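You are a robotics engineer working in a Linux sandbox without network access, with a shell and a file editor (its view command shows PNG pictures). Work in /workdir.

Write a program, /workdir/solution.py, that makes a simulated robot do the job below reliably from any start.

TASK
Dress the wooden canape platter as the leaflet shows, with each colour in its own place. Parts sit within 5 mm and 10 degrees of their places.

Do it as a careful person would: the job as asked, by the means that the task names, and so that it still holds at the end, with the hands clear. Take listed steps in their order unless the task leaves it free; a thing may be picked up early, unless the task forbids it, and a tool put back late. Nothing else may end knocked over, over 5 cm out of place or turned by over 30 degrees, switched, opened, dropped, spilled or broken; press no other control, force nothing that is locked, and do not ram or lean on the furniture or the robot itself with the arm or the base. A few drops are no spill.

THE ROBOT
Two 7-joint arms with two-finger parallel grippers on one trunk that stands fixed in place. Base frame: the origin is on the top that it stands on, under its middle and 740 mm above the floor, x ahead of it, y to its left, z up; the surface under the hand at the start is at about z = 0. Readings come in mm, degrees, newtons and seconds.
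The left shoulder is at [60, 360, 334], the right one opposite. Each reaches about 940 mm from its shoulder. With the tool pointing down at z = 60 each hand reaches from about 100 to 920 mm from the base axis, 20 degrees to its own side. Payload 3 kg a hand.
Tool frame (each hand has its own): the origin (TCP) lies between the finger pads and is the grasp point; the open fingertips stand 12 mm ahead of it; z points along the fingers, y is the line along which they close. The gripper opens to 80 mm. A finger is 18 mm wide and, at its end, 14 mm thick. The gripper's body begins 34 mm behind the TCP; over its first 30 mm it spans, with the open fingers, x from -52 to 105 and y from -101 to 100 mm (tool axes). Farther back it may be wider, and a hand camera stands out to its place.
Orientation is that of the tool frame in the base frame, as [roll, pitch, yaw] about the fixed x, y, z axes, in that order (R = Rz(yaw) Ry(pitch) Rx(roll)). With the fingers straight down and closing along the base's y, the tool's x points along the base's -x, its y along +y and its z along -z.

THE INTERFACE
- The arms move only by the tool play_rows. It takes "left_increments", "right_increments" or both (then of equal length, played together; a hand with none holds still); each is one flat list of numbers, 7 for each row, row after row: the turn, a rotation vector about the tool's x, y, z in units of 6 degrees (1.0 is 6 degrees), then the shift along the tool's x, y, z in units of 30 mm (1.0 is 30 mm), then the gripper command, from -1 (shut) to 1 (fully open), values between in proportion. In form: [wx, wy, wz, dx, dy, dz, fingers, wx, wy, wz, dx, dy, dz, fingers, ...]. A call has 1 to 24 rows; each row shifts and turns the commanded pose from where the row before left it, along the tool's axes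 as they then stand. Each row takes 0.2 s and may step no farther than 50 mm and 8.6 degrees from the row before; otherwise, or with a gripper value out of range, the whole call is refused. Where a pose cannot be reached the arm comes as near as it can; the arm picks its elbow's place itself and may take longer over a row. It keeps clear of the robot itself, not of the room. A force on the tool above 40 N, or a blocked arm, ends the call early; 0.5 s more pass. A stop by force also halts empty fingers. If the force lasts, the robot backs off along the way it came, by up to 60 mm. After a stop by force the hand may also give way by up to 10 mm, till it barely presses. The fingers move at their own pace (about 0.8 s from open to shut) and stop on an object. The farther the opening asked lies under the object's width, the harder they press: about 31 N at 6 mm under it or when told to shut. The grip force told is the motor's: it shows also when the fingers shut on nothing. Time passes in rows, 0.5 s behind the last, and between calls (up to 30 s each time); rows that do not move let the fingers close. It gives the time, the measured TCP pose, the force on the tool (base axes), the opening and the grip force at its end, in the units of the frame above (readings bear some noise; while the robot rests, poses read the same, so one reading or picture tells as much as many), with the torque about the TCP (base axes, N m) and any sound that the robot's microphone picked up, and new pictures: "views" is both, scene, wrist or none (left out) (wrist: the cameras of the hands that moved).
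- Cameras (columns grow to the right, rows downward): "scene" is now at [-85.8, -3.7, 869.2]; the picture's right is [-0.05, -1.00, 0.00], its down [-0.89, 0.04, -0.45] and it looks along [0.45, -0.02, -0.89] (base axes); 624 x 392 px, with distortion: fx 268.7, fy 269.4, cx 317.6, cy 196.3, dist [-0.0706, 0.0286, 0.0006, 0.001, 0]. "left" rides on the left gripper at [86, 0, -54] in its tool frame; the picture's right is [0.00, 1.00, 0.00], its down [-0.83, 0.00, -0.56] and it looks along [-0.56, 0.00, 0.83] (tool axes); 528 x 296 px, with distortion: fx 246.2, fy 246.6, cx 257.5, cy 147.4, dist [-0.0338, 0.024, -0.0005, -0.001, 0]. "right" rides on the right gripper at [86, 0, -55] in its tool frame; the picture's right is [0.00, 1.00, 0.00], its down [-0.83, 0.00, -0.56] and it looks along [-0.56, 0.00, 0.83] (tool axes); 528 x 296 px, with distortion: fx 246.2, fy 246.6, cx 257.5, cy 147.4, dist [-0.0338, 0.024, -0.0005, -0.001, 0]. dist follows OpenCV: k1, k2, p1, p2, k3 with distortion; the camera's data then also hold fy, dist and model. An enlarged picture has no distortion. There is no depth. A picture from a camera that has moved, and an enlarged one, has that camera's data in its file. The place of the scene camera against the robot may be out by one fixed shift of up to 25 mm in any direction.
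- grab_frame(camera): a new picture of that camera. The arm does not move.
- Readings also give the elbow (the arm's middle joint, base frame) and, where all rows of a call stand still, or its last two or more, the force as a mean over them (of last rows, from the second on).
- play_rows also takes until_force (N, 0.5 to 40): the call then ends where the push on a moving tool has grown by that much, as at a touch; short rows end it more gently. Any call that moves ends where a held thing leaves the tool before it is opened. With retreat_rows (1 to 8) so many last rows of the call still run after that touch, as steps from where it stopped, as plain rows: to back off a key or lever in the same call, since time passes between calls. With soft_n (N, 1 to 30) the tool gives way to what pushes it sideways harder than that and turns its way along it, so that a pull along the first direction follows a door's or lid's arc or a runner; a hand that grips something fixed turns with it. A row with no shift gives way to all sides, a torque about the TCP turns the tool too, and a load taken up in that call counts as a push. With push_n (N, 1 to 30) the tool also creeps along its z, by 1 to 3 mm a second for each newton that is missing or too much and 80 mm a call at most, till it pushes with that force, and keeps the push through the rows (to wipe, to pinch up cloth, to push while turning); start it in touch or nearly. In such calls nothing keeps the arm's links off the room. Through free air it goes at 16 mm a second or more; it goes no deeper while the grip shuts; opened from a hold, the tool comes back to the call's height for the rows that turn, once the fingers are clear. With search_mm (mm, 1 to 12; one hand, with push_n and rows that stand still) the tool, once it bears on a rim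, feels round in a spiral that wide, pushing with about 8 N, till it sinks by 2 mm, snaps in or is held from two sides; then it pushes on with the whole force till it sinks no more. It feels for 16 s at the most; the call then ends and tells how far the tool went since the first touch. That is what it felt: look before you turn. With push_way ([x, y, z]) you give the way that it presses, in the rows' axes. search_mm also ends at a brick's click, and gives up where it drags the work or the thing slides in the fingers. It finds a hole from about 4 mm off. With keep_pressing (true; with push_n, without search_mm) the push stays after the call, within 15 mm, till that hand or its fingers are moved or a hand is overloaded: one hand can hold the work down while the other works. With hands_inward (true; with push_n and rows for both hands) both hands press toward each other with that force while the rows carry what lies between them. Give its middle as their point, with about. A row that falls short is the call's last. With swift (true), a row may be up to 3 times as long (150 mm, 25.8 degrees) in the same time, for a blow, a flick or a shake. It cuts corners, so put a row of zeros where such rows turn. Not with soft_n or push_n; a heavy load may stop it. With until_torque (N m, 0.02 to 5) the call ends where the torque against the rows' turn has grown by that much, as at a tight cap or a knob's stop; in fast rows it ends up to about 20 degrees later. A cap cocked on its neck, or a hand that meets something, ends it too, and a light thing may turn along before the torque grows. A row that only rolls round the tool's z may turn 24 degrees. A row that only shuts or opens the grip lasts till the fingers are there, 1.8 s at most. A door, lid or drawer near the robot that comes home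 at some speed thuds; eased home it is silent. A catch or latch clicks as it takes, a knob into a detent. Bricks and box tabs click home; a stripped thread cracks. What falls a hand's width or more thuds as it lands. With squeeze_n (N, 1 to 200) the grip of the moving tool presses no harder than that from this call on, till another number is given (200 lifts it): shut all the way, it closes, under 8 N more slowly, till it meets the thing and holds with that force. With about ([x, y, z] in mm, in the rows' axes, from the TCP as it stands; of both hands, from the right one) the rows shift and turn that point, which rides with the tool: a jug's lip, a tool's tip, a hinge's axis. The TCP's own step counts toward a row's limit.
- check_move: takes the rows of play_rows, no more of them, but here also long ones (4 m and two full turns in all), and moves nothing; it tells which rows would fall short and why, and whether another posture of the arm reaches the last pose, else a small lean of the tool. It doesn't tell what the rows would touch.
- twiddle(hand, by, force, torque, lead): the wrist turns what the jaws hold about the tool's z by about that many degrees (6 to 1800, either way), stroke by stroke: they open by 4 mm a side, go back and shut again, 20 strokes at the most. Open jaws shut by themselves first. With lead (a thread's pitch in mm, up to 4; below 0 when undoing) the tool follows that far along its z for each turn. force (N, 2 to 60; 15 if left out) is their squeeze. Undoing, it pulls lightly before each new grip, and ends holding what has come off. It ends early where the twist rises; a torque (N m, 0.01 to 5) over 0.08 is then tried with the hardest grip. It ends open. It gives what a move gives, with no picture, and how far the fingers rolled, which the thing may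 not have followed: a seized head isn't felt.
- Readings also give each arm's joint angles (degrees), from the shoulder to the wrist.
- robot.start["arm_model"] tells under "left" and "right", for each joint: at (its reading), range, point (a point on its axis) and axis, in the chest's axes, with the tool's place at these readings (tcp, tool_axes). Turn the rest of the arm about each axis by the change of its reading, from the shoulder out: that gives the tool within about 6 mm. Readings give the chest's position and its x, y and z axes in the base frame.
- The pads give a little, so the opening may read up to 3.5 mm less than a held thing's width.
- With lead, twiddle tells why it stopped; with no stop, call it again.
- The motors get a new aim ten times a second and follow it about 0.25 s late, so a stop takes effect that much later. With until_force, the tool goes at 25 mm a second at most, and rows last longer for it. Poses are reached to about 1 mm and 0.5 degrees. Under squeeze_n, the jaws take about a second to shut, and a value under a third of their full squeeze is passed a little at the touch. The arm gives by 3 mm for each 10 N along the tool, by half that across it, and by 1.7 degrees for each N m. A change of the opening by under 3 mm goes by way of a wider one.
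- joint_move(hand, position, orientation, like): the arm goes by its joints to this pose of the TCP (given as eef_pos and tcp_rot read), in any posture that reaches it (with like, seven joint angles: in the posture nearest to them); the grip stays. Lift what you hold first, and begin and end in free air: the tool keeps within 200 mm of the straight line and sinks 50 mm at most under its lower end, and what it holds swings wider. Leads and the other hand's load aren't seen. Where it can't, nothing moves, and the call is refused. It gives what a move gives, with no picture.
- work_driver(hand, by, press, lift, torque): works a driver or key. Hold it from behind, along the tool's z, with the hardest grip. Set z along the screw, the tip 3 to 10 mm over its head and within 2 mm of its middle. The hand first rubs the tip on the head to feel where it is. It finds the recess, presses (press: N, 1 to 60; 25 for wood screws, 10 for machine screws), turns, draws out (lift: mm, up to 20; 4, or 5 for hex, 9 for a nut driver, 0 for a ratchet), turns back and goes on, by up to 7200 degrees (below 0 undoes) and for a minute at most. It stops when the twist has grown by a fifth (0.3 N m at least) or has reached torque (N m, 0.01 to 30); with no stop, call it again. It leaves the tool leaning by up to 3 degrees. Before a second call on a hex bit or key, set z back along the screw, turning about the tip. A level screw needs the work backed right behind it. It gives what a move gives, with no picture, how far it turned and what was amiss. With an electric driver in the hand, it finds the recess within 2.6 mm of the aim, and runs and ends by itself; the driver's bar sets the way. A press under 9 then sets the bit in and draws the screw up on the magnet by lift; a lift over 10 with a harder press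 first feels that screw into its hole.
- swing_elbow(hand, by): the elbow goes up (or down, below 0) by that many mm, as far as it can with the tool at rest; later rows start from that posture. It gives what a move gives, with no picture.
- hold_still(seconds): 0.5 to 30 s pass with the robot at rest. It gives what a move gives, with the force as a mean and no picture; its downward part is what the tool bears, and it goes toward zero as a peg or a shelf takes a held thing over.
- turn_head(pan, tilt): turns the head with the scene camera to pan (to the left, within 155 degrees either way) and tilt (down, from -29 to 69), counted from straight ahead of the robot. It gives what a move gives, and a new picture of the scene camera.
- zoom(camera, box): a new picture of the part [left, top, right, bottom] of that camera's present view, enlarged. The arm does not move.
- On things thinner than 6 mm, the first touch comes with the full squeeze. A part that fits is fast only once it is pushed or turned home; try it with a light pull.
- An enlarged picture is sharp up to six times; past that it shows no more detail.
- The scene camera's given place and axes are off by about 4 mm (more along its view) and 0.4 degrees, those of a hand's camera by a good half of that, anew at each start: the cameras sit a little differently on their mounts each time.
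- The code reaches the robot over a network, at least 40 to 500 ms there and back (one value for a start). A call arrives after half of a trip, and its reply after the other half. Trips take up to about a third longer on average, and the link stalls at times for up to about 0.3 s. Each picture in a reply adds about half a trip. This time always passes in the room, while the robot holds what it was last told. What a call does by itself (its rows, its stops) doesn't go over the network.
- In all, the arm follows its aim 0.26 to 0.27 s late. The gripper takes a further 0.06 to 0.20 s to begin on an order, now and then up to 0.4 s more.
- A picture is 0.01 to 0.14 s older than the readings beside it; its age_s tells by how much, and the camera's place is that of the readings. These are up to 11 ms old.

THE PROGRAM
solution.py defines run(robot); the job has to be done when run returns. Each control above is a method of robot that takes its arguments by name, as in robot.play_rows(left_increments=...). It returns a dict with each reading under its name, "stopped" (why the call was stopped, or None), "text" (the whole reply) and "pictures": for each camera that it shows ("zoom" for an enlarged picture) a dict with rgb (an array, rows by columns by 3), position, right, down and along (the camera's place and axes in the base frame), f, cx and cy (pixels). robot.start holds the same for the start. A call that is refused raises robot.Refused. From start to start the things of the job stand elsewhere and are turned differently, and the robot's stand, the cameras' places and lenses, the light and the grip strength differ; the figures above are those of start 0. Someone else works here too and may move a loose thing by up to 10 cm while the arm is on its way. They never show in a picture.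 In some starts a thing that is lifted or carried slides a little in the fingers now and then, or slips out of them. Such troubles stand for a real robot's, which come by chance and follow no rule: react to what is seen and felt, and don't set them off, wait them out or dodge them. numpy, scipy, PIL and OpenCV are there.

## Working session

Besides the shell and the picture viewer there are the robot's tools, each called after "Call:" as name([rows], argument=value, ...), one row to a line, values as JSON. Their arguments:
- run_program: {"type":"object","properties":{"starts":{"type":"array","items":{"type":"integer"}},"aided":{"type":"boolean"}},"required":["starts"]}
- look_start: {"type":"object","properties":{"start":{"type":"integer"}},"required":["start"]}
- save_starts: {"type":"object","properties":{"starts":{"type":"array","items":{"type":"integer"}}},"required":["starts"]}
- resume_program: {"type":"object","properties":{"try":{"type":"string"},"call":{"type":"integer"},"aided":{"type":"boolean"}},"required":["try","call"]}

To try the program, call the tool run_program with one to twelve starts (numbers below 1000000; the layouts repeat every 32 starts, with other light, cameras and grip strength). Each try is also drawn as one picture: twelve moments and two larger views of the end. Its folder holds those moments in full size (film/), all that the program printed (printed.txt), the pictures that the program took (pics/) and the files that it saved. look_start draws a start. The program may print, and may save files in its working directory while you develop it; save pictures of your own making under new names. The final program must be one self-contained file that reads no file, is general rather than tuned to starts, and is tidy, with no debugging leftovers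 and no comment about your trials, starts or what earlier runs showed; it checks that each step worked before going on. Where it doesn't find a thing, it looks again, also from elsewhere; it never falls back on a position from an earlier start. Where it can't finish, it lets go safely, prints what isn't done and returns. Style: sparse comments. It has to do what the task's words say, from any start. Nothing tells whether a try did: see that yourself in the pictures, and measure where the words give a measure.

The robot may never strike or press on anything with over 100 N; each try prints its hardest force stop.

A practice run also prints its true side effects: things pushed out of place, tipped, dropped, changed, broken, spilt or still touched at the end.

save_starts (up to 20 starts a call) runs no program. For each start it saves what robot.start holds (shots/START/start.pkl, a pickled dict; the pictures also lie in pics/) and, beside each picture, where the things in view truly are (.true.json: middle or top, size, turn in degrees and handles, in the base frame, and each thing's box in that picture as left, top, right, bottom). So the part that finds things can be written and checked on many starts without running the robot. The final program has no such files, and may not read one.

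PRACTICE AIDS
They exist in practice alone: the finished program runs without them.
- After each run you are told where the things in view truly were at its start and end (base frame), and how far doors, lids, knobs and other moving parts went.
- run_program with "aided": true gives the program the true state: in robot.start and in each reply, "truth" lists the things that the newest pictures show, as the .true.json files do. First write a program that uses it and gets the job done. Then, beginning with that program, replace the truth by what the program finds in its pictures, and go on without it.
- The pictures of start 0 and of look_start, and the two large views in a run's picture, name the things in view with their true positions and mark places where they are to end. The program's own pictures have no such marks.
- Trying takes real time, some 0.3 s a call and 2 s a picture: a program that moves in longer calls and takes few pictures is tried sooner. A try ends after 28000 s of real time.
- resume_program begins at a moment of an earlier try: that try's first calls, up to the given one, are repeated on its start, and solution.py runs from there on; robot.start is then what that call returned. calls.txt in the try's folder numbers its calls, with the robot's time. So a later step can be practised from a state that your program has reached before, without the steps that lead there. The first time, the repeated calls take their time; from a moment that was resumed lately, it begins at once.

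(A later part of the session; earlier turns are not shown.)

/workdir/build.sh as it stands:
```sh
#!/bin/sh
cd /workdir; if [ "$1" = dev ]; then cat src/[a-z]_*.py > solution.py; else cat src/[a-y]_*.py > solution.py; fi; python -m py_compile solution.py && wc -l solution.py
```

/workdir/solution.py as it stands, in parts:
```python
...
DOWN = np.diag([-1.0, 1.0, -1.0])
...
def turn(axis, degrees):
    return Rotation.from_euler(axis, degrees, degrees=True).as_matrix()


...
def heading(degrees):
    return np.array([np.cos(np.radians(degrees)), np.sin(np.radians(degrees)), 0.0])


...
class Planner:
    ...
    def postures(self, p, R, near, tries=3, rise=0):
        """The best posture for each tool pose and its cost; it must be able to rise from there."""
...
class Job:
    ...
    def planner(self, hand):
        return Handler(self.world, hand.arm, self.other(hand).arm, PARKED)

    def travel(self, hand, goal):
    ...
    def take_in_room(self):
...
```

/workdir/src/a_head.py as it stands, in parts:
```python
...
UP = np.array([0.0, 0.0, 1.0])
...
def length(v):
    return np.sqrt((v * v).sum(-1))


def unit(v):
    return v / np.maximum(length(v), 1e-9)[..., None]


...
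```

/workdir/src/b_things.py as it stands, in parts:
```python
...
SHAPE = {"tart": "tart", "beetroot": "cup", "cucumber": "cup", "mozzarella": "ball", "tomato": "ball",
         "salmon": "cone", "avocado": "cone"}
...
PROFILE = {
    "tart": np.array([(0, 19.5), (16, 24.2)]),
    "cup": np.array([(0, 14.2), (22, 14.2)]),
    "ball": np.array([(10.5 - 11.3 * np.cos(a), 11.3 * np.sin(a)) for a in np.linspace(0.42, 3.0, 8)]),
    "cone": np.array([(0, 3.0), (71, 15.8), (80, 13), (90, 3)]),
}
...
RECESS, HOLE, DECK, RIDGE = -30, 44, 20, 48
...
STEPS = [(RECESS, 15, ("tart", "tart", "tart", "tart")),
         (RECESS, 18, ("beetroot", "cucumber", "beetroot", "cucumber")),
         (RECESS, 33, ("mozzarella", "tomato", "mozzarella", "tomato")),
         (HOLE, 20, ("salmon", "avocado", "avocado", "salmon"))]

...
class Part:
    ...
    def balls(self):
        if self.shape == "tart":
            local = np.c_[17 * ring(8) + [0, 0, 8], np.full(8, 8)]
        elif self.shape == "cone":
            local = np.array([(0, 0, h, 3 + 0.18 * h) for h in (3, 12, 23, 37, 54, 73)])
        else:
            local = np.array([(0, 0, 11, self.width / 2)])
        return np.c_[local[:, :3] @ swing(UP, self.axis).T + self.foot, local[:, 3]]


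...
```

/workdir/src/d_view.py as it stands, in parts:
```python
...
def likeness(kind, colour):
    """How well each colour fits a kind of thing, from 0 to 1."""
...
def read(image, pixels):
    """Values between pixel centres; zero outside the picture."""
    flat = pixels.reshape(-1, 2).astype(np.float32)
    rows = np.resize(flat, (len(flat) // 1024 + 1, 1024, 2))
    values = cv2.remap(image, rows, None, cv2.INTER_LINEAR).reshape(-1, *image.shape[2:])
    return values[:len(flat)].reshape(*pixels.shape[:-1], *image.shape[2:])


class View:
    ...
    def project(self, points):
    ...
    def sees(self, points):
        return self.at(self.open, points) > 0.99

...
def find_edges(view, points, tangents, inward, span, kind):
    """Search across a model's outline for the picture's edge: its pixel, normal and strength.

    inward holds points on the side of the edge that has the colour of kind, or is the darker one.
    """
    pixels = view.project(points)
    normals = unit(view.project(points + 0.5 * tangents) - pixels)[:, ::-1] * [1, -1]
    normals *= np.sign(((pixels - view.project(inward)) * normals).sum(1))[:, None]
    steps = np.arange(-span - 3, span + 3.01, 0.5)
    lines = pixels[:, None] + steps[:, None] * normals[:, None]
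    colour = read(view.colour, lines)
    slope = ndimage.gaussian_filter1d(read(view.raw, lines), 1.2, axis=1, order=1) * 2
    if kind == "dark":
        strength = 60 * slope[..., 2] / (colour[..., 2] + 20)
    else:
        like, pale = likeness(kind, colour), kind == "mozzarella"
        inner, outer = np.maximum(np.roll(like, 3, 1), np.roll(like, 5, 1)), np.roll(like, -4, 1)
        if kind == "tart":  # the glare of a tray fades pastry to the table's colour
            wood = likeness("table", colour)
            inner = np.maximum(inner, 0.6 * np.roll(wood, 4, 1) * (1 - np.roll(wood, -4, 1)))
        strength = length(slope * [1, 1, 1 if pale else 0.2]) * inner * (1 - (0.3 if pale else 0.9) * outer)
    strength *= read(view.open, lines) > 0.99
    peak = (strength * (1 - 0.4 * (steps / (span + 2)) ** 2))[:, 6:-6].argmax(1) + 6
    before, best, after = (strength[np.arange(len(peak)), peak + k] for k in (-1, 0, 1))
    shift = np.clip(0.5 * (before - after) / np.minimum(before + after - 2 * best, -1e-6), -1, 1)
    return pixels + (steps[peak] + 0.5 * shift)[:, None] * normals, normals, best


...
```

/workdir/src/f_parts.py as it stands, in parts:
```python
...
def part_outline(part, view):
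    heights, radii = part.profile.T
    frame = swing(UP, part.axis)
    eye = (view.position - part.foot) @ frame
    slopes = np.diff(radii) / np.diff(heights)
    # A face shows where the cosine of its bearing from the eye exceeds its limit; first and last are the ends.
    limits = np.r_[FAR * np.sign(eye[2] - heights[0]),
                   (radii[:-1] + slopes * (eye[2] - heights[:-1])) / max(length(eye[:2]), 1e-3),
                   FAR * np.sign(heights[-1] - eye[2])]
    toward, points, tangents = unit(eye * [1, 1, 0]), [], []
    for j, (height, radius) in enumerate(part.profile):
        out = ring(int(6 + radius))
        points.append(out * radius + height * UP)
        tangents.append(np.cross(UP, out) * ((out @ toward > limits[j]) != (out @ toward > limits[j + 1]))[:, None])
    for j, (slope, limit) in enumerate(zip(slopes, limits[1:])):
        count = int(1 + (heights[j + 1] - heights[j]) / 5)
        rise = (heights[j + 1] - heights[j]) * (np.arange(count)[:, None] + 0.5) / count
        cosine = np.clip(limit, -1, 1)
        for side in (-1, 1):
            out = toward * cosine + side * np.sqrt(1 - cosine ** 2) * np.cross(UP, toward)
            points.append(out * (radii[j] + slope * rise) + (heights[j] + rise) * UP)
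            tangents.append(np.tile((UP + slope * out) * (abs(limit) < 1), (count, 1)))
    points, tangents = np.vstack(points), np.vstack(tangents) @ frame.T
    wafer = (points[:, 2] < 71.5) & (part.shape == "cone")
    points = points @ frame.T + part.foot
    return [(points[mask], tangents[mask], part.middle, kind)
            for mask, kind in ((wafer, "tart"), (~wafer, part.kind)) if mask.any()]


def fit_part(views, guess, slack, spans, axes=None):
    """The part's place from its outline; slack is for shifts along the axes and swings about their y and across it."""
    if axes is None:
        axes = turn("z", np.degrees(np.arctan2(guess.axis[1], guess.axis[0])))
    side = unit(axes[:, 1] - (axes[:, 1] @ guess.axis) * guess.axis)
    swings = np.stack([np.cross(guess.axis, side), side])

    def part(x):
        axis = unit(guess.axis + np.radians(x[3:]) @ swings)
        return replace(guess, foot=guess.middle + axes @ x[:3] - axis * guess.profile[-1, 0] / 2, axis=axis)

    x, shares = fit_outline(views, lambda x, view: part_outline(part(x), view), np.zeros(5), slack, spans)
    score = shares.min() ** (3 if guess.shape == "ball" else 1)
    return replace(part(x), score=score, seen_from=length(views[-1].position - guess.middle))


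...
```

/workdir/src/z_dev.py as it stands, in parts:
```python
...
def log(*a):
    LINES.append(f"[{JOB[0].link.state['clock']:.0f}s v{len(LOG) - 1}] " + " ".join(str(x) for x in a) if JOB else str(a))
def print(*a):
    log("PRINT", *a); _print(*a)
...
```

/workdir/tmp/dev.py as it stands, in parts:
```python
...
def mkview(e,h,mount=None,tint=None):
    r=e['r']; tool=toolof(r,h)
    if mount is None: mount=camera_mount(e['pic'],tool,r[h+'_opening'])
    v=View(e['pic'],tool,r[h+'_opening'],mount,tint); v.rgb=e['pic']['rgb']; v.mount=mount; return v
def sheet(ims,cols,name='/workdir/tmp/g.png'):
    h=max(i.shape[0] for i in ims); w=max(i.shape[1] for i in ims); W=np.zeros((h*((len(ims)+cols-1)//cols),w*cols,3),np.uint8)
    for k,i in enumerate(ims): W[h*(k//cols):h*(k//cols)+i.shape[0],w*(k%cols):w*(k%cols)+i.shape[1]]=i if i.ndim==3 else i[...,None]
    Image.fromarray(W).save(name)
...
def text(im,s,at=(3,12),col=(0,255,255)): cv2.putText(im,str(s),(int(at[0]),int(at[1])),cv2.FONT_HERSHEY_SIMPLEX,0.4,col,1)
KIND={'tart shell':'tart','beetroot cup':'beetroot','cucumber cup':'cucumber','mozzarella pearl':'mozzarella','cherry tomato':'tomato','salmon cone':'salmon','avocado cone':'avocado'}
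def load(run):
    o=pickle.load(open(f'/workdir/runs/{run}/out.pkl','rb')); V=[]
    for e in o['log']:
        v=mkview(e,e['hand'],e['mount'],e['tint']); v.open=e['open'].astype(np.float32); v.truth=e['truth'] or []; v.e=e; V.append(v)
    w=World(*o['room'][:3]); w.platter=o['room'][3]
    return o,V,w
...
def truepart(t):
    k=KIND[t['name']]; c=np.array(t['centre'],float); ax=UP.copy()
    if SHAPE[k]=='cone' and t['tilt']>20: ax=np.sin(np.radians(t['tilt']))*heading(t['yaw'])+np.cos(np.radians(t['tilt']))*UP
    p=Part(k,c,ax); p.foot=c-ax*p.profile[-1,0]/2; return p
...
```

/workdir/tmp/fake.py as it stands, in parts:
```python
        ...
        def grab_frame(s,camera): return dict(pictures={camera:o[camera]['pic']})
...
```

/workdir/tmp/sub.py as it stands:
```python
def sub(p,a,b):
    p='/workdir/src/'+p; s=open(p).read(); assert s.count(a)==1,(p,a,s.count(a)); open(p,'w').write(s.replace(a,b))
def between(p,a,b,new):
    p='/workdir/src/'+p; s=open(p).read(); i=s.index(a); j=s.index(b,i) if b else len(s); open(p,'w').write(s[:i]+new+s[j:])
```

```bash
cd /workdir; cat > tmp/sv.py <<'E'
# python tmp/sv.py run:idx,idx ...   shows views with noted outlines
exec(open('/workdir/tmp/dev.py').read())
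ims=[]
for a in sys.argv[1:]:
    run,idx=a.split(':'); o=pickle.load(open(f'/workdir/runs/{run}/out.pkl','rb'))
    for i in idx.split(','):
        e=o['log'][int(i)]; v=mkview(e,e['hand'],e['mount'],e['tint']); im=v.rgb.copy()
        g=np.clip(110/np.median(im),1,2); im=np.clip(im*g,0,255).astype(np.uint8)
        im[(cv2.Canny(e['open']*255,50,100)>0)]=(0,0,255)
        for what,kind,foot,axis in e.get('notes',[]):
            for P,T,I,k in part_outline(Part(kind,foot,axis),v):
                for p,t in zip(v.project(P),T):
                    if t.any() and 0<=p[0]<527 and 0<=p[1]<295: cv2.circle(im,(int(p[0]+.5),int(p[1]+.5)),1,(255,0,255) if what=='prior' else (0,255,255),-1)
        text(im,f'{run} {i} {e["hand"]}'); ims.append(im)
sheet(ims,3 if len(ims)>4 else 2)
E
python tmp/sv.py 012_start0:126,127,128,129,10,11 012_start5:117,118,119,120,115 012_start7:110
```

```text
(no output)
```

View /workdir/tmp/g.png

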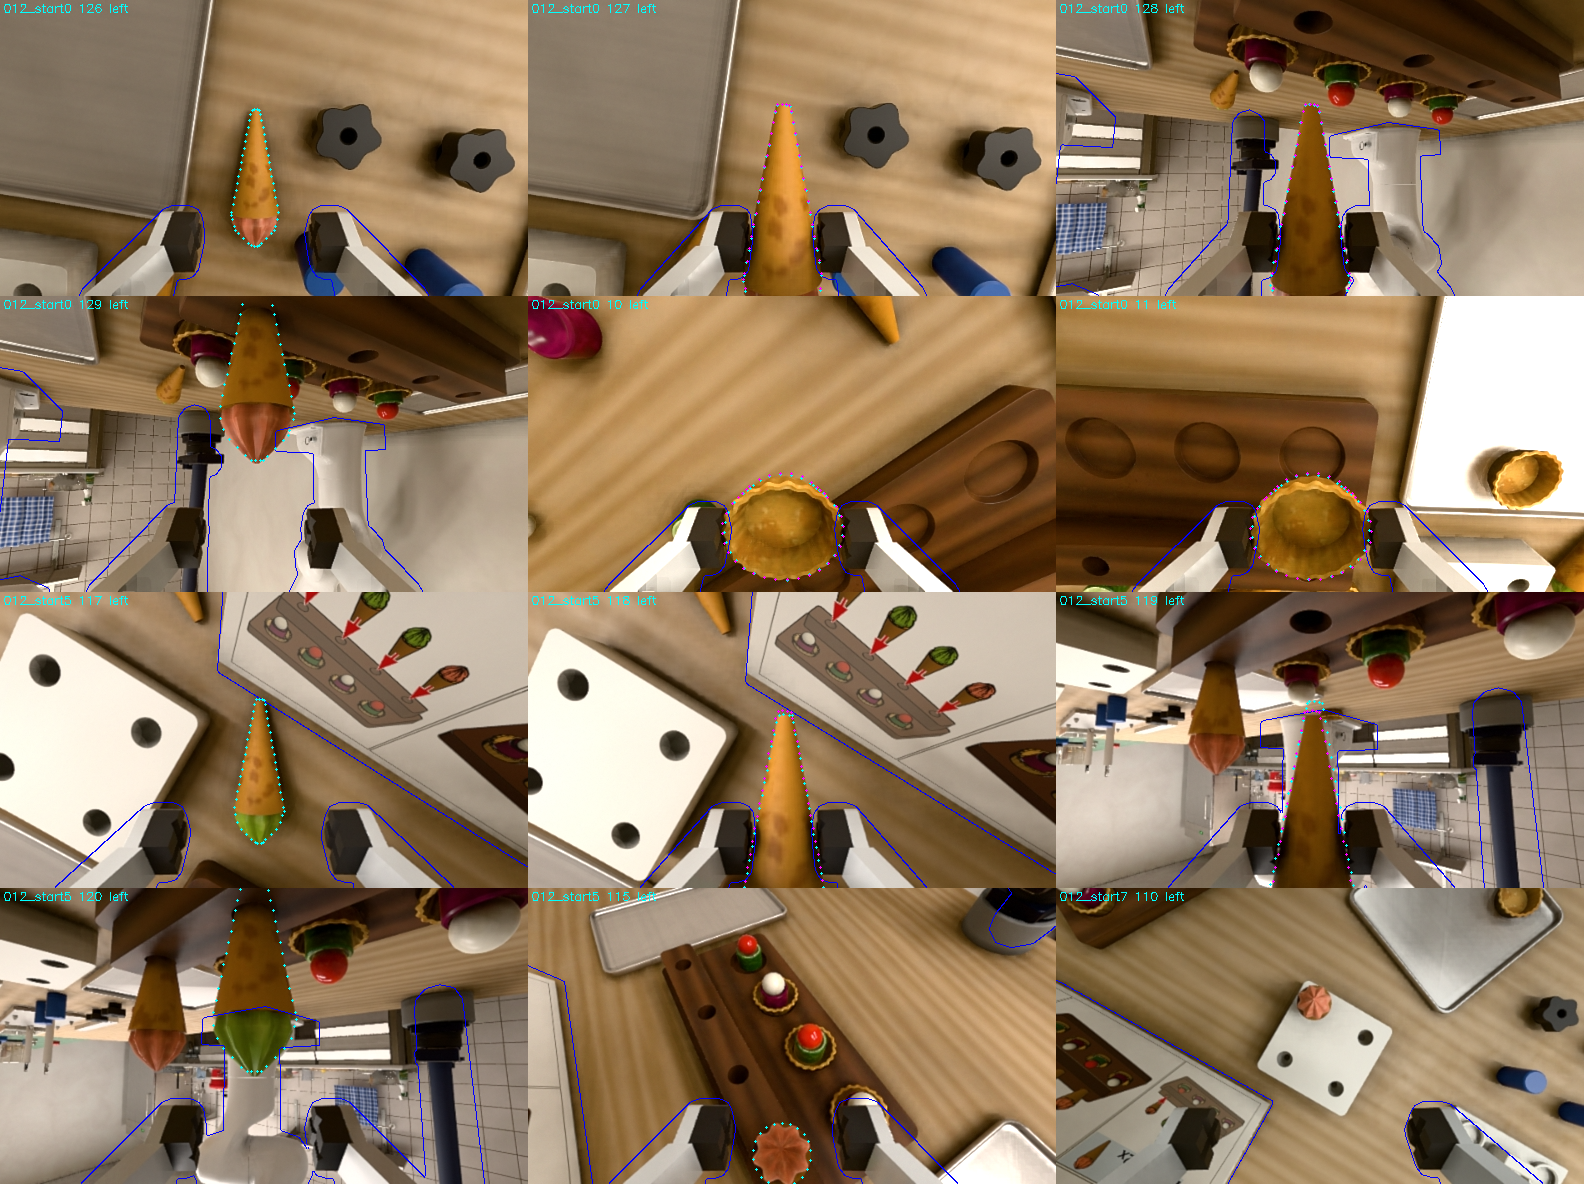

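```bash
cd /workdir; python - <<'E'
exec(open('tmp/sub.py').read())
sub('d_view.py','''        like, pale = likeness(kind, colour), kind == "mozzarella"
''','''        like, pale = likeness(kind, colour), kind == "mozzarella"
        if SHAPE[kind] == "cone":
            like = np.maximum(like, likeness("tart", colour))
''')
between('f_parts.py','    points, tangents = np.vstack(points), np.vstack(tangents) @ frame.T','def fit_part','''    return [(np.vstack(points) @ frame.T + part.foot, np.vstack(tangents) @ frame.T, part.middle, part.kind)]


''')
sub('b_things.py','(RECESS, 18,','(RECESS, 19,'); sub('b_things.py','(RECESS, 33,','(RECESS, 36,'); sub('b_things.py','(HOLE, 20,','(HOLE, 22,')
E
cat > tmp/cal.py <<'E'
exec(open('/workdir/tmp/dev.py').read())
from scipy.optimize import least_squares
shape=sys.argv[1]; C=[]
for run in sorted(glob.glob('/workdir/runs/012_*')):
    o=pickle.load(open(run+'/out.pkl','rb'))
    for e in o['log']:
        for what,kind,foot,axis in e['notes']:
            if SHAPE[kind]!=shape or what=='prior': continue
            p=Part(kind,foot,axis); T=[t for t in e['truth'] or [] if KIND.get(t['name'])==kind and length(p.middle-t['centre'])<7]
            if not T or (shape!='cone' and T[0]['tilt']>2): continue
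            v=mkview(e,e['hand'],e['mount'],e['tint']); t=T[0]
            if shape=='cone' and t['tilt']>45: p.axis=np.sin(np.radians(t['tilt']))*unit(axis*[1,1,0])+np.cos(np.radians(t['tilt']))*UP
            elif t['tilt']<2: p.axis=UP.copy()
            else: continue
            C.append((what,v,p,np.array(t['centre'])))
print(len(C))
H={'tart':16,'cup':22,'ball':21.7,'cone':90}[shape]
def prof(x):
    if shape=='tart': return np.array([(0,x[0]),(x[2],x[1])])
    if shape=='cup': return np.array([(0,x[0]),(x[2],x[1])])
    if shape=='cone': return np.array([(0,x[0]),(x[1],x[2]),(80,x[3]),(90,x[4])])
x0={'tart':[19.5,24.2,16],'cup':[14.2,14.2,22],'cone':[3,71,15.8,13,3]}[shape]
x=np.array(x0,float)
for it in range(3):
    PROFILE[shape]=prof(x); E=[]
    for what,v,p,c in C:
        p.foot=c-p.axis*H/2
        (P,T,I,k),=part_outline(p,v); px,n,s=find_edges(v,P,T,I,5,k); g=T.any(1)&v.sees(P)&(s>2.5); E.append((px,n,g,len(P)))
    def res(x):
        base=PROFILE[shape].copy(); new=prof(x); out=[]
        for (what,v,p,c),(px,n,g,m) in zip(C,E):
            (P,T,I,k),=part_outline(p,v)
            h=(P-p.foot)@p.axis; rad=P-p.foot-h[:,None]*p.axis
            u=np.interp(h,base[:,0],np.arange(len(base))); h2=np.interp(u,np.arange(len(base)),new[:,0]); r2=np.interp(u,np.arange(len(base)),new[:,1])
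            Q=p.foot+h2[:,None]*p.axis+unit(rad)*r2[:,None]
            out.append((((v.project(Q)-px)*n).sum(1)*length(Q-v.position)/246)[g])
        return np.concatenate(out)
    r=least_squares(res,x,loss='cauchy',f_scale=0.7); x=r.x; print(x,np.median(abs(r.fun)))
E
python tmp/cal.py tart & python tmp/cal.py cone; wait; python tmp/cal.py cup
```

```text
61
[19.73 24.58 14.25] 0.44380612237421924
[19.15 24.55 14.32] 0.37808774353629493
[19.12 24.56 14.32] 0.3797201140429353
35
[ 2.69 68.26 15.64 11.91  1.08] 0.4768681260207227
[ 2.57 66.92 15.58 12.01  0.92] 0.47339599757107953
[ 2.54 66.23 15.48 12.01  0.67] 0.48899334966615465
65
[14.35 14.38 21.04] 0.35654226178059306
[14.35 14.4  21.01] 0.3549087911289179
[14.35 14.4  21.01] 0.3583717856886694
```

```bash
cd /workdir; python - <<'E'
exec(open('tmp/sub.py').read())
sub('b_things.py','[(0, 19.5), (16, 24.2)]','[(0, 19.1), (14.5, 24.6)]'); sub('b_things.py','[(0, 14.2), (22, 14.2)]','[(0, 14.4), (21, 14.4)]')
sub('b_things.py','[(0, 3.0), (71, 15.8), (80, 13), (90, 3)]','[(0, 2.6), (67, 15.6), (80, 12), (90, 1)]')
sub('b_things.py','[(0, 0, h, 3 + 0.18 * h) for h in (3, 12, 23, 37, 54, 73)]','[(0, 0, h, 2.6 + 0.19 * h) for h in (3, 11, 21, 34, 50, 70)]')
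E
cat > tmp/lg.sh <<'E'
#!/bin/sh
# lg.sh run pattern before after
grep -E "$2" -B${3:-0} -A${4:-0} /workdir/runs/$1/log.txt | grep -v "  stock" | sed -e 's/true tilt/T/; s/score/s/; s/shift(tool)/sh/; s/  */ /g; s/play_rows stopped in//; s/the force on the tool changed.*/FORCE/' | cut -c1-200
E
chmod +x tmp/lg.sh; tmp/lg.sh 012_start2 "tart does not" 15 7;  tmp/lg.sh 012_start7 "fingers met" 3 0; tmp/lg.sh 012_start0 "fingers met" 3 0;  tmp/lg.sh 012_start5 "fingers met|joint_move stopped|no longer" 4 0; tmp/lg.sh 012_start5 "hover tart"; grep -c . runs/012_start5/calls.txt; ls runs/012_start5 runs/012_start5/film
```

```text
[200s v22] held tart right [ 360. -133.5 85.4] tilt 2.5 yaw -124.8 s 0.87 err [ 1. 0.5 -1.6] T 0 yaw 73.0 | sh [-2.6 -0.2 2.1] prior tilt 0.0 yaw -80.9 err [-0.4 -0.9 1. ] tru open 48.3
[200s v22] stands 26 36
[207s v22] stopped  row 6 (right hand): FORCE
[207s v22] lowered [ 0. -1. 1.7]
[211s v23] placed tart right [ 358.5 -135. 23.1] tilt 0.9 yaw -118.3 s 1.00 err [-0.5 -1. 0.1] T 0 yaw 72.0 | off [0.2 0.5 0.1]
[230s v25] hover tart right [510.1 268.6 9. ] tilt 0.0 yaw 123.7 s 1.00 err [-0.9 1.6 1. ] T 0 yaw 93.0 
[238s v25] lowered [-0.4 0. -1. ]
[241s v25] shut 48.8
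[243s v26] held tart right [511.2 266.2 71.1] tilt 3.9 yaw 120.8 s 0.93 err [ 1.2 -0.8 -1.9] T 1 yaw 93.0 | sh [-3.2 -0.3 2.4] prior tilt 0.4 yaw 30.2 err [-0.2 1.3 1.2] tru open 48.8
[250s v27] held tart right [ 360.3 -206.6 85.9] tilt 4.3 yaw -147.9 s 0.93 err [ 0.3 0.4 -2.1] T 0 yaw 175.0 | sh [-2.9 -0. 2.3] prior tilt 0.2 yaw 174.9 err [-1.6 -0.8 0.8] tru open 48.8
[250s v27] stands 2 11
[274s v30] held tart right [ 360.6 -204.7 85.6] tilt 4.1 yaw -147.6 s 0.93 err [ 0.6 0.3 -2.4] T 0 yaw 175.0 | sh [-3. -0. 2.4] prior tilt 0.2 yaw 63.4 err [-1.4 -0.9 0.6] tru open 48.8
[274s v30] stands 3 11
[301s v33] held tart right [ 360.8 -205.9 85.6] tilt 4.1 yaw -146.4 s 0.89 err [ 0.8 0.1 -2.4] T 0 yaw 175.0 | sh [-3.1 -0. 2.4] prior tilt 0.2 yaw 33.7 err [-1.2 -1.2 0.7] tru open 48.8
[301s v33] stands 4 11
[315s v35] PRINT the tart does not go into its place
[344s v38] hover tart left [ 332.8 -360.1 11.2] tilt 0.0 yaw 15.7 s 1.00 err [-1.2 -0.1 -0.8] T 0 yaw 143.0 
[351s v38] lowered [-0.6 -0.2 -2.4]
[354s v38] shut 47.7
[356s v39] held tart left [ 336.9 -359.5 75.1] tilt 3.4 yaw 179.6 s 0.65 err [ 1.9 0.5 -2.9] T 0 yaw 143.0 | sh [-3.5 0.1 1.5] prior tilt 0.1 yaw 74.8 err [-1.1 -0.1 -0.6] tru open 47.7
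[360s v40] held tart left [ 360.4 -208.4 88.4] tilt 3.1 yaw 146.0 s 1.00 err [ 1.4 -0.4 -2.6] T 0 yaw 102.0 | sh [-2.9 0. 1.3] prior tilt 0.0 yaw -25.1 err [-0.7 0.8 -0.7] tru open 47.7
[360s v40] stands 12 19
[368s v40] lowered [-1.1 -0.3 1.3]
[158s v16] placed tart left [413.3 -72.1 22.7] tilt 0.1 yaw -1.4 s 1.00 err [-0.7 -0.1 -0.3] T 0 yaw 124.0 | off [-0.6 -0.4 -0.3]
[186s v18] hover tart right [234.2 306.5 11.3] tilt 0.0 yaw -118.4 s 1.00 err [-0.8 -0.5 -0.7] T 0 yaw -45.0 
[197s v18] lowered [ 0.3 0.6 58.9]
[197s v18] PRINT the fingers met something
[1222s v136] hover avocado left [452.6 354.3 8.8] tilt 76.1 yaw -13.1 s 0.98 err [-1.4 0.3 -2.2] T 80 yaw 75.0 
[1227s v136] stopped  row 12 (left hand): FORCE
[1227s v136] lowered [ 0.5 -0.1 9.5]
[1227s v136] PRINT the fingers met something
[697s v68] hover tomato right [ 249. -134.5 10.8] tilt 0.0 yaw 167.1 s 1.00 err [ 0. -0.5 -0.2] T 0 yaw 10.0 
[705s v68] lowered [-0.3 0.5 -1.6]
[708s v68] shut 22.0
[710s v69] held tomato right [ 247.8 -133.6 76.4] tilt 0.7 yaw -127.6 s 0.61 err [-0.2 -0.6 0.4] T 1 yaw 10.0 | sh [-0.2 -0. -0.3] prior tilt 0.0 yaw 167.1 err [-0.4 -0.7 0.2] tru open 22.0
[714s v69] stopped joint_move stopped (right hand): the held thing left the tool; the commanded pose is now the measured one
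--
[915s v89] posture left [ 31. 2. 1. 124. -23. 23. -144.] [-14. 0. 14. -0. -1. 0. 1.]
[930s v92] PRINT the mozzarella is gone
[1014s v103] PRINT no hand can bring a mozzarella there
[1040s v105] hover tomato left [368.3 32.8 28.6] tilt 0.0 yaw 178.2 s 0.07 err [ 5.3 -2.2 -18.4] T 113 yaw 44.0 
[1040s v105] PRINT the tomato is no longer where it was
--
[1273s v126] posture left [ -19. -1. -2. 166. 26. 48. -158.] [ 22. -0. -22. 0. -1. -1. 1.]
[1275s v127] hover salmon left [288.2 398.8 15.5] tilt 88.1 yaw 64.8 s 0.85 err [-144.8 290.8 -51.5] T 0 yaw -15.0 
[1282s v127] stopped  row 2 (left hand): FORCE
[1282s v127] lowered [0.3 0.5 7.4]
[1282s v127] PRINT the fingers met something
[61s v8] hover tart left [270.1 13.3 8.5] tilt 0.1 yaw -16.9 s 0.97 err [-0.9 1.3 0.5] T 0 yaw 153.0 
--
[116s v13] hover tart right [151.7 141.9 9.2] tilt 0.1 yaw -20.2 s 0.97 err [-1.3 -1.1 1.2] T 0 yaw -110.0 
--
[171s v18] hover tart left [419.2 403. 8. ] tilt 0.0 yaw 7.9 s 1.00 err [-0.8 -1. 0. ] T 0 yaw -97.0 
596
runs/012_start5:
calls.txt
film
film.png
log.txt
out.pkl
pics
printed.txt
solution.py

runs/012_start5/film:
00_0s.png
01_40s.png
02_80s.png
03_130s.png
04_191s.png
05_273s.png
06_442s.png
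07_618s.png
08_806s.png
09_946s.png
10_1113s.png
11_1296s.png
```

```bash
cd /workdir; python tmp/sv.py 012_start2:27,30,40 012_start7:18 012_start0:135,136 012_start5:18,19,69,126,127,112; sed -n '/^9[0-9] /p' runs/012_start7/calls.txt | cut -c1-220 | head -3; grep -n "18[0-9]\.[0-9]\|19[0-9]\.[0-9]" runs/012_start7/calls.txt | cut -c1-200 | head
```

```text
90 225.9 s play_rows
91 228.8 s play_rows
92 231.2 s play_rows
74:74 184.7 s joint_move
75:75 186.2 s play_rows
76:76 186.8 s grab_frame
77:77 188.3 s play_rows
78:78 189.6 s play_rows
79:79 190.8 s play_rows
80:80 196.6 s play_rows
493:493 1186.0 s joint_move
494:494 1188.5 s play_rows
495:495 1189.0 s grab_frame
```

View /workdir/tmp/g.png

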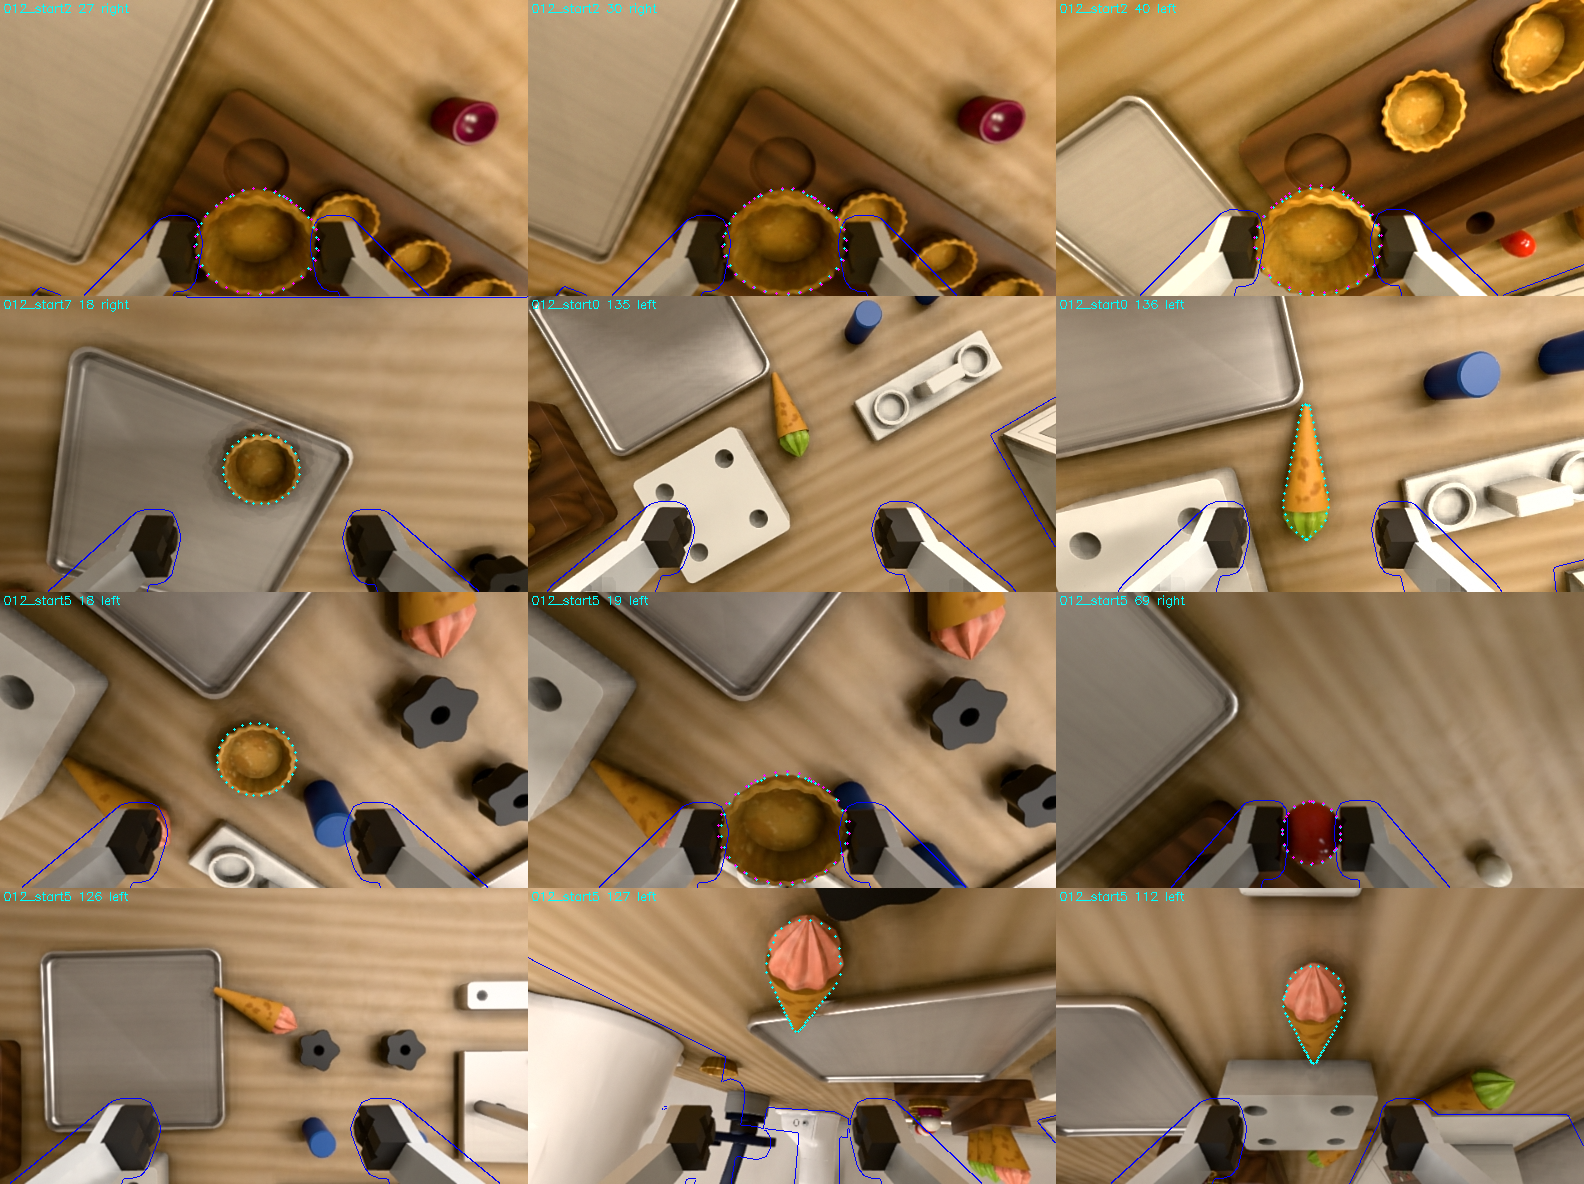

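```bash
cd /workdir; cat > tmp/probe.py <<'E'

def note(*a): pass
def run(robot):
    job = Job(robot); job.take_in_room(); w = job.world
    w.from_clutter[:] = 500; w.platter = np.array([2000., 0, 0])
    out = []; pics = []
    for name, base in (("right", (60, 360)), ("left", (60, 360)), ("left", (-40, 0))):
        hand = job.hands[name == "right"]
        for az in ((-90, -60, -30, 0) if base[1] else (0, 60)):
            for pitch, flip in ((-26, 180), (0, 180), (42, 0)):
                u = heading(az); R = turn("z", az + flip) @ turn("y", pitch) @ DOWN
                p = np.array([*base, 110.]) + u * 230
                q, c = job.planner(hand).postures(p[None], R[None], hand.joints, tries=12)
                if np.isinf(c[0]): out.append(f"{name} {base} {az} {pitch} no posture"); continue
                try: job.travel(hand, q[0])
                except Trouble as e: out.append(f"{name} {az} {pitch} {e}"); continue
                rows = [[0, 0, 0, *((-88 * UP) @ R / 30), 1]] + [[0, 0, 0, *(-u * 7 @ R / 30), 1]] * 23
                r = robot.check_move(**{name + "_increments": [float(x) for row in rows for x in row]})
                out.append(f"{name} {base} {az} {pitch} q {q[0].round()} " + r["text"].replace("\n", " / ")[:700])
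                if pitch == 0: pics.append(dict(pic=robot.grab_frame(camera=name)["pictures"][name], hand=name, r={k: v for k, v in job.link.state.items() if k not in ("pictures", "arm_model")}, mount=hand.mount, tint=hand.tint))
    open("log.txt", "w").write("\n".join(out) + "\n" + str({k: v for k, v in r.items() if k != "pictures"}))
    import pickle; pickle.dump(pics, open("pics.pkl", "wb"))
E
./build.sh; cat tmp/probe.py >> solution.py
```

```text
1341 solution.py
```

Call:
run_program(starts=[5])

```text
start 5: the program ran to its end; ended at 121 s after 68 calls; force stops 2, the hardest at 40 N; side effects: none; picture: runs/013_start5/film.png
truly, at the start (base frame, mm): canape platter middle [390.0, 0.0, 24.0], turned -90.0 degrees; tart shell middle [420.0, 404.0, 8.0], turned -97.0 degrees; beetroot cup middle [476.0, -292.0, 15.0], turned 133.0 degrees; mozzarella pearl middle [501.0, -21.0, 11.0], turned 80.0 degrees; salmon cone middle [506.0, 352.0, 11.0], turned -177.0 degrees; tart shell middle [153.0, 143.0, 8.0], turned -110.0 degrees; cucumber cup middle [194.0, -265.0, 11.0], turned 165.0 degrees; cherry tomato middle [172.0, -16.0, 11.0], turned -32.0 degrees; avocado cone middle [623.0, 268.0, 11.0], turned 147.0 degrees; tart shell middle [118.0, 252.0, 8.0], turned -96.0 degrees; beetroot cup middle [379.0, -420.0, 11.0], turned 134.0 degrees; mozzarella pearl middle [528.0, -66.0, 11.0], turned -18.0 degrees; avocado cone middle [537.0, 150.0, 11.0], turned -61.0 degrees; tart shell middle [271.0, 12.0, 8.0], turned 153.0 degrees; cucumber cup middle [525.0, 49.0, 11.0], turned 59.0 degrees; cherry tomato middle [249.0, -134.0, 11.0], turned 10.0 degrees
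truly, at the end (base frame, mm): canape platter middle [352.0, 29.0, 24.0], turned -87.0 degrees; tart shell middle [420.0, 404.0, 8.0], turned -97.0 degrees; beetroot cup middle [476.0, -292.0, 15.0], turned 133.0 degrees; mozzarella pearl middle [501.0, -21.0, 11.0], turned 80.0 degrees; salmon cone middle [506.0, 352.0, 11.0], turned -177.0 degrees; tart shell middle [153.0, 143.0, 8.0], turned -110.0 degrees; cucumber cup middle [194.0, -265.0, 11.0], turned 165.0 degrees; cherry tomato middle [172.0, -16.0, 11.0], turned -32.0 degrees; avocado cone middle [623.0, 268.0, 11.0], turned 147.0 degrees; tart shell middle [118.0, 252.0, 8.0], turned -96.0 degrees; beetroot cup middle [379.0, -420.0, 11.0], turned 134.0 degrees; mozzarella pearl middle [528.0, -66.0, 11.0], turned -18.0 degrees; avocado cone middle [537.0, 150.0, 11.0], turned -61.0 degrees; tart shell middle [243.0, 15.0, 8.0], turned 171.0 degrees; cucumber cup middle [525.0, 49.0, 11.0], turned 59.0 degrees; cherry tomato middle [249.0, -134.0, 11.0], turned 10.0 degrees
```

```bash
cd /workdir; cut -c1-520 runs/013_start5/log.txt
```

```text
right (60, 360) -90 -26 q [109.  18. -28. 150. -43. -16.  39.] right hand would fall short: row 1, 2, 3, 4, 5, 6, 7, 16, 17, 18, 19, 20, 21, 22, 23, 24 (row 1: the arm would meet the robot's body; short by 23.0 mm and 0.0 degrees; no clear posture reaches the last pose from here)
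right (60, 360) -90 0 no posture
right -90 42 stopped (right hand): the force on the tool passed its limit at 40 N (the readings are from after the stop); the commanded pose is now the measured one
right -60 -26 stopped (right hand): the force on the tool passed its limit at 40 N (the readings are from after the stop); the commanded pose is now the measured one
right (60, 360) -60 0 q [ 32.  26.  43. 129. -32.  35. -20.] right hand would fall short: row 12, 13, 14, 15, 16, 17, 18, 19, 20, 21, 22, 23, 24 (row 12: the arm would meet the robot's body; short by 3.0 mm and 0.0 degrees; no clear posture reaches the last pose from here)
right (60, 360) -60 42 q [ 16.  36.  62. 134.  85.   2.  41.] right hand would fall short: row 14, 15, 16, 17, 18, 19, 20, 21, 22, 23, 24 (row 14: the arm would meet the robot's body; short by 5.0 mm and 0.0 degrees; no clear posture reaches the last pose from here)
right (60, 360) -30 -26 q [ 26.  43.  44. 110.  -5.  35. -85.] right hand would fall short: row 16, 17, 18, 19, 20, 21, 22, 23, 24 (row 16: the arm would meet the robot's body; short by 9.0 mm and 0.0 degrees; no clear posture reaches the last pose from here)
right (60, 360) -30 0 q [ 43.  37.  31. 107. -27.  44. -61.] right hand would fall short: row 12, 13, 14, 15, 16, 17, 18, 19, 20, 21, 22, 23, 24 (row 12: the arm would meet the robot's body; short by 3.0 mm and 0.0 degrees; no clear posture reaches the last pose from here)
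right (60, 360) -30 42 q [ 32.  41.  35. 108.  31.  41.  65.] right hand would fall short: row 14, 15, 16, 17, 18, 19, 20, 21, 22, 23, 24 (row 14: the arm would meet the robot's body; short by 5.0 mm and 0.0 degrees; no clear posture reaches the last pose from here)
right (60, 360) 0 -26 q [  63.   64.    7.   52.   18.   76. -119.] right hand would fall short: row 16, 17, 18, 19, 20, 21, 22, 23, 24 (row 16: the arm would meet the robot's body; short by 6.0 mm and 0.0 degrees; no clear posture reaches the last pose from here)
right (60, 360) 0 0 q [ 50.  59.  35.  69. -34.  62. -93.] right hand would fall short: row 13, 14, 15, 16, 17, 18, 19, 20, 21, 22, 23, 24 (row 13: the arm would meet the robot's body; short by 7.0 mm and 0.0 degrees; no clear posture reaches the last pose from here)
right (60, 360) 0 42 no posture
left (60, 360) -90 -26 q [  83.  -11.    8.  169.    2.   48. -182.] left hand would fall short: row 1, 2, 3, 4, 5, 6, 9, 10, 11, 12, 13, 14, 15, 16, 17, 18, 19, 20, 21, 22, 23, 24 (row 1: the arm would meet the robot's body; short by 23.0 mm and 0.0 degrees; no clear posture reaches the last pose from here)
left (60, 360) -90 0 no posture
left (60, 360) -90 42 no posture
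left (60, 360) -60 -26 q [  61.  -11.   -1.  169.   -0.   48. -180.] left hand would fall short: row 11, 12, 13, 14, 15, 16, 17, 18, 19, 20, 21, 22, 23, 24 (row 11: joint 4, 7 at its end (1 is at the shoulder); short by 7.0 mm and 0.0 degrees; no clear posture reaches the last pose from here)
left (60, 360) -60 0 no posture
left (60, 360) -60 42 q [ 40.   0.  20. 158.  -0.  64.   0.] left hand would fall short: row 14, 15, 16, 17, 18, 19, 20, 21, 22, 23, 24 (row 14: the arm would meet the robot's body; short by 5.0 mm and 0.0 degrees; no clear posture reaches the last pose from here)
left (60, 360) -30 -26 q [  33.  -11.   -3.  169.   -1.   48. -179.] left hand would fall short: row 11, 12, 13, 14, 15, 16, 17, 18, 19, 20, 21, 22, 23, 24 (row 11: joint 4, 7 at its end (1 is at the shoulder); short by 7.0 mm and 0.0 degrees; no clear posture reaches the last pose from here)
left (60, 360) -30 0 no posture
left (60, 360) -30 42 q [ 30.   0.   0. 158.   0.  64.  -0.] left hand would fall short: row 14, 15, 16, 17, 18, 19, 20, 21, 22, 23, 24 (row 14: the arm would meet the robot's body; short by 5.0 mm and 0.0 degrees; no clear posture reaches the last pose from here)
left (60, 360) 0 -26 q [   9.  -11.   -9.  169.   -3.   48. -178.] left hand would fall short: row 11, 12, 13, 14, 15, 16, 17, 18, 19, 20, 21, 22, 23, 24 (row 11: joint 4, 7 at its end (1 is at the shoulder); short by 7.0 mm and 0.0 degrees; no clear posture reaches the last pose from here)
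left (60, 360) 0 0 no posture
left (60, 360) 0 42 q [ -0.   0.  -0. 158.   0.  64.  -0.] left hand would fall short: row 15, 16, 17, 18, 19, 20, 21, 22, 23, 24 (row 15: the arm would meet the robot's body; short by 10.0 mm and 0.0 degrees; no clear posture reaches the last pose from here)
left (-40, 0) 0 -26 q [  24.    6.   39.  150.   30.   41. -142.] left hand would fall short: row 20, 21, 22, 23, 24 (row 20: the arm would meet the robot's body; short by 4.0 mm and 0.0 degrees; no clear posture reaches the last pose from here)
left (-40, 0) 0 0 q [  30.    1.   40.  159.   -1.   20. -109.] left hand would fall short: row 17, 18, 19, 20, 21, 22, 23, 24 (row 17: the arm would meet the robot's body; short by 9.0 mm and 0.0 degrees; no clear posture reaches the last pose from here)
left (-40, 0) 0 42 q [ 44.  12.  13. 143.  38.  58.  27.] left hand would fall short: row 22, 23, 24 (row 22: the arm would meet the robot's body; short by 11.0 mm and 0.0 degrees; no clear posture reaches the last pose from here)
left (-40, 0) 60 -26 no posture
left (-40, 0) 60 0 no posture
left (-40, 0) 60 42 no posture
{'stopped': None, 'text': "left hand would fall short: row 22, 23, 24 (row 22: the arm would meet the robot's body; short by 11.0 mm and 0.0 degrees; no clear posture reaches the last pose from here)", 'left hand would fall short': "row 22, 23, 24 (row 22: the arm would meet the robot's body; short by 11.0 mm and 0.0 degrees; no clear posture reaches the last pose from here)"}
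```

```bash
cd /workdir; cat > tmp/lays.py <<'E'
exec(open('/workdir/tmp/dev.py').read())
def layout(s):
    T={}
    for f in glob.glob(f'/workdir/shots/{s}/pics/*.true.json'):
        d=json.load(open(f)); d=d if isinstance(d,list) else d.get('things',d)
        for t in d:
            c=t.get('centre',t.get('middle')); T[t['name'],tuple(c)]=dict(t,centre=c)
    return list(T.values())
def tpart(t):
    t=dict(t); t['yaw']-=90; return truepart(t)
if __name__=='__main__' and len(sys.argv)>1:
  for s in range(32):
    T=layout(s); P=[tpart(t) for t in T if t['name'] in KIND]; out=[]
    for p in P:
        g=p.foot+55*p.axis if p.shape=='cone' else p.middle
        d=min(length(g[:2]-[60,y]) for y in(-360,360)); e=length(g[:2]-[-40,0])
        if d<150 or e<150 or g[0]<60: out.append(f'{p.kind}{g[:2].round()} d{d:.0f} e{e:.0f}')
    print(s,len(P),[t['centre'][:2]+[t['yaw']] for t in T if 'platter' in t['name']],out)
E
python tmp/lays.py 1
```

```text
0 15 [[390.0, 0.0, -90.0]] ['mozzarella[ 103. -222.] d145 e264']
1 15 [[390.0, 0.0, -90.0]] []
2 15 [[390.0, -100.0, -90.0]] []
3 15 [[390.0, 50.0, -90.0]] []
4 15 [[348.0, 28.0, -176.0]] []
5 15 [[390.0, 0.0, -90.0]] ['tart[118. 252.] d123 e297']
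6 14 [[354.0, -350.0, -92.0]] ['salmon[  23. -176.] d188 e187']
7 15 [[368.0, -78.0, 150.0]] []
8 15 [[370.0, -106.0, -179.0]] ['cucumber[ 117. -233.] d139 e281']
9 15 [[399.0, -100.0, -88.0]] []
10 15 [[386.0, 7.0, -90.0]] []
11 15 [[381.0, 10.0, -87.0]] []
12 15 [[379.0, -102.0, -89.0]] []
13 15 [[365.0, -104.0, -91.0]] []
14 15 [[290.0, -600.0, -90.0]] ['beetroot[  36. -895.] d536 e898', 'tomato[  41. -740.] d380 e744', 'tart[ 198. -405.] d145 e470', 'tomato[  -8. -677.] d324 e678']
15 15 [[390.0, 0.0, -90.0]] []
16 15 [[390.0, -100.0, -90.0]] ['tart[105.  -3.] d360 e145']
17 15 [[335.0, 7.0, -180.0]] ['tart[162. 261.] d142 e330', 'beetroot[ 168. -282.] d133 e350']
18 15 [[390.0, 0.0, -103.0]] ['tomato[  97. -220.] d145 e259']
19 15 [[390.0, -400.0, -90.0]] ['beetroot[ 154. -447.] d128 e487']
20 15 [[395.0, -102.0, -88.0]] []
21 15 [[390.0, 0.0, -90.0]] ['tomato[ 193. -336.] d135 e409']
22 15 [[390.0, -200.0, -90.0]] ['tart[96. 45.] d317 e143']
23 15 [[378.0, -94.0, -96.0]] ['tomato[ 102. -250.] d118 e288', 'tart[151. 245.] d147 e311']
24 15 [[263.0, -6.0, 166.0]] []
25 15 [[412.0, 12.0, -93.0]] []
26 15 [[390.0, 50.0, -90.0]] []
27 15 [[370.0, -97.0, -94.0]] []
28 15 [[273.0, -105.0, 58.0]] ['mozzarella[ 100. -219.] d147 e260']
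29 15 [[380.0, -11.0, -90.0]] []
30 15 [[390.0, 0.0, -90.0]] []
31 15 [[273.0, -158.0, 0.0]] []
```

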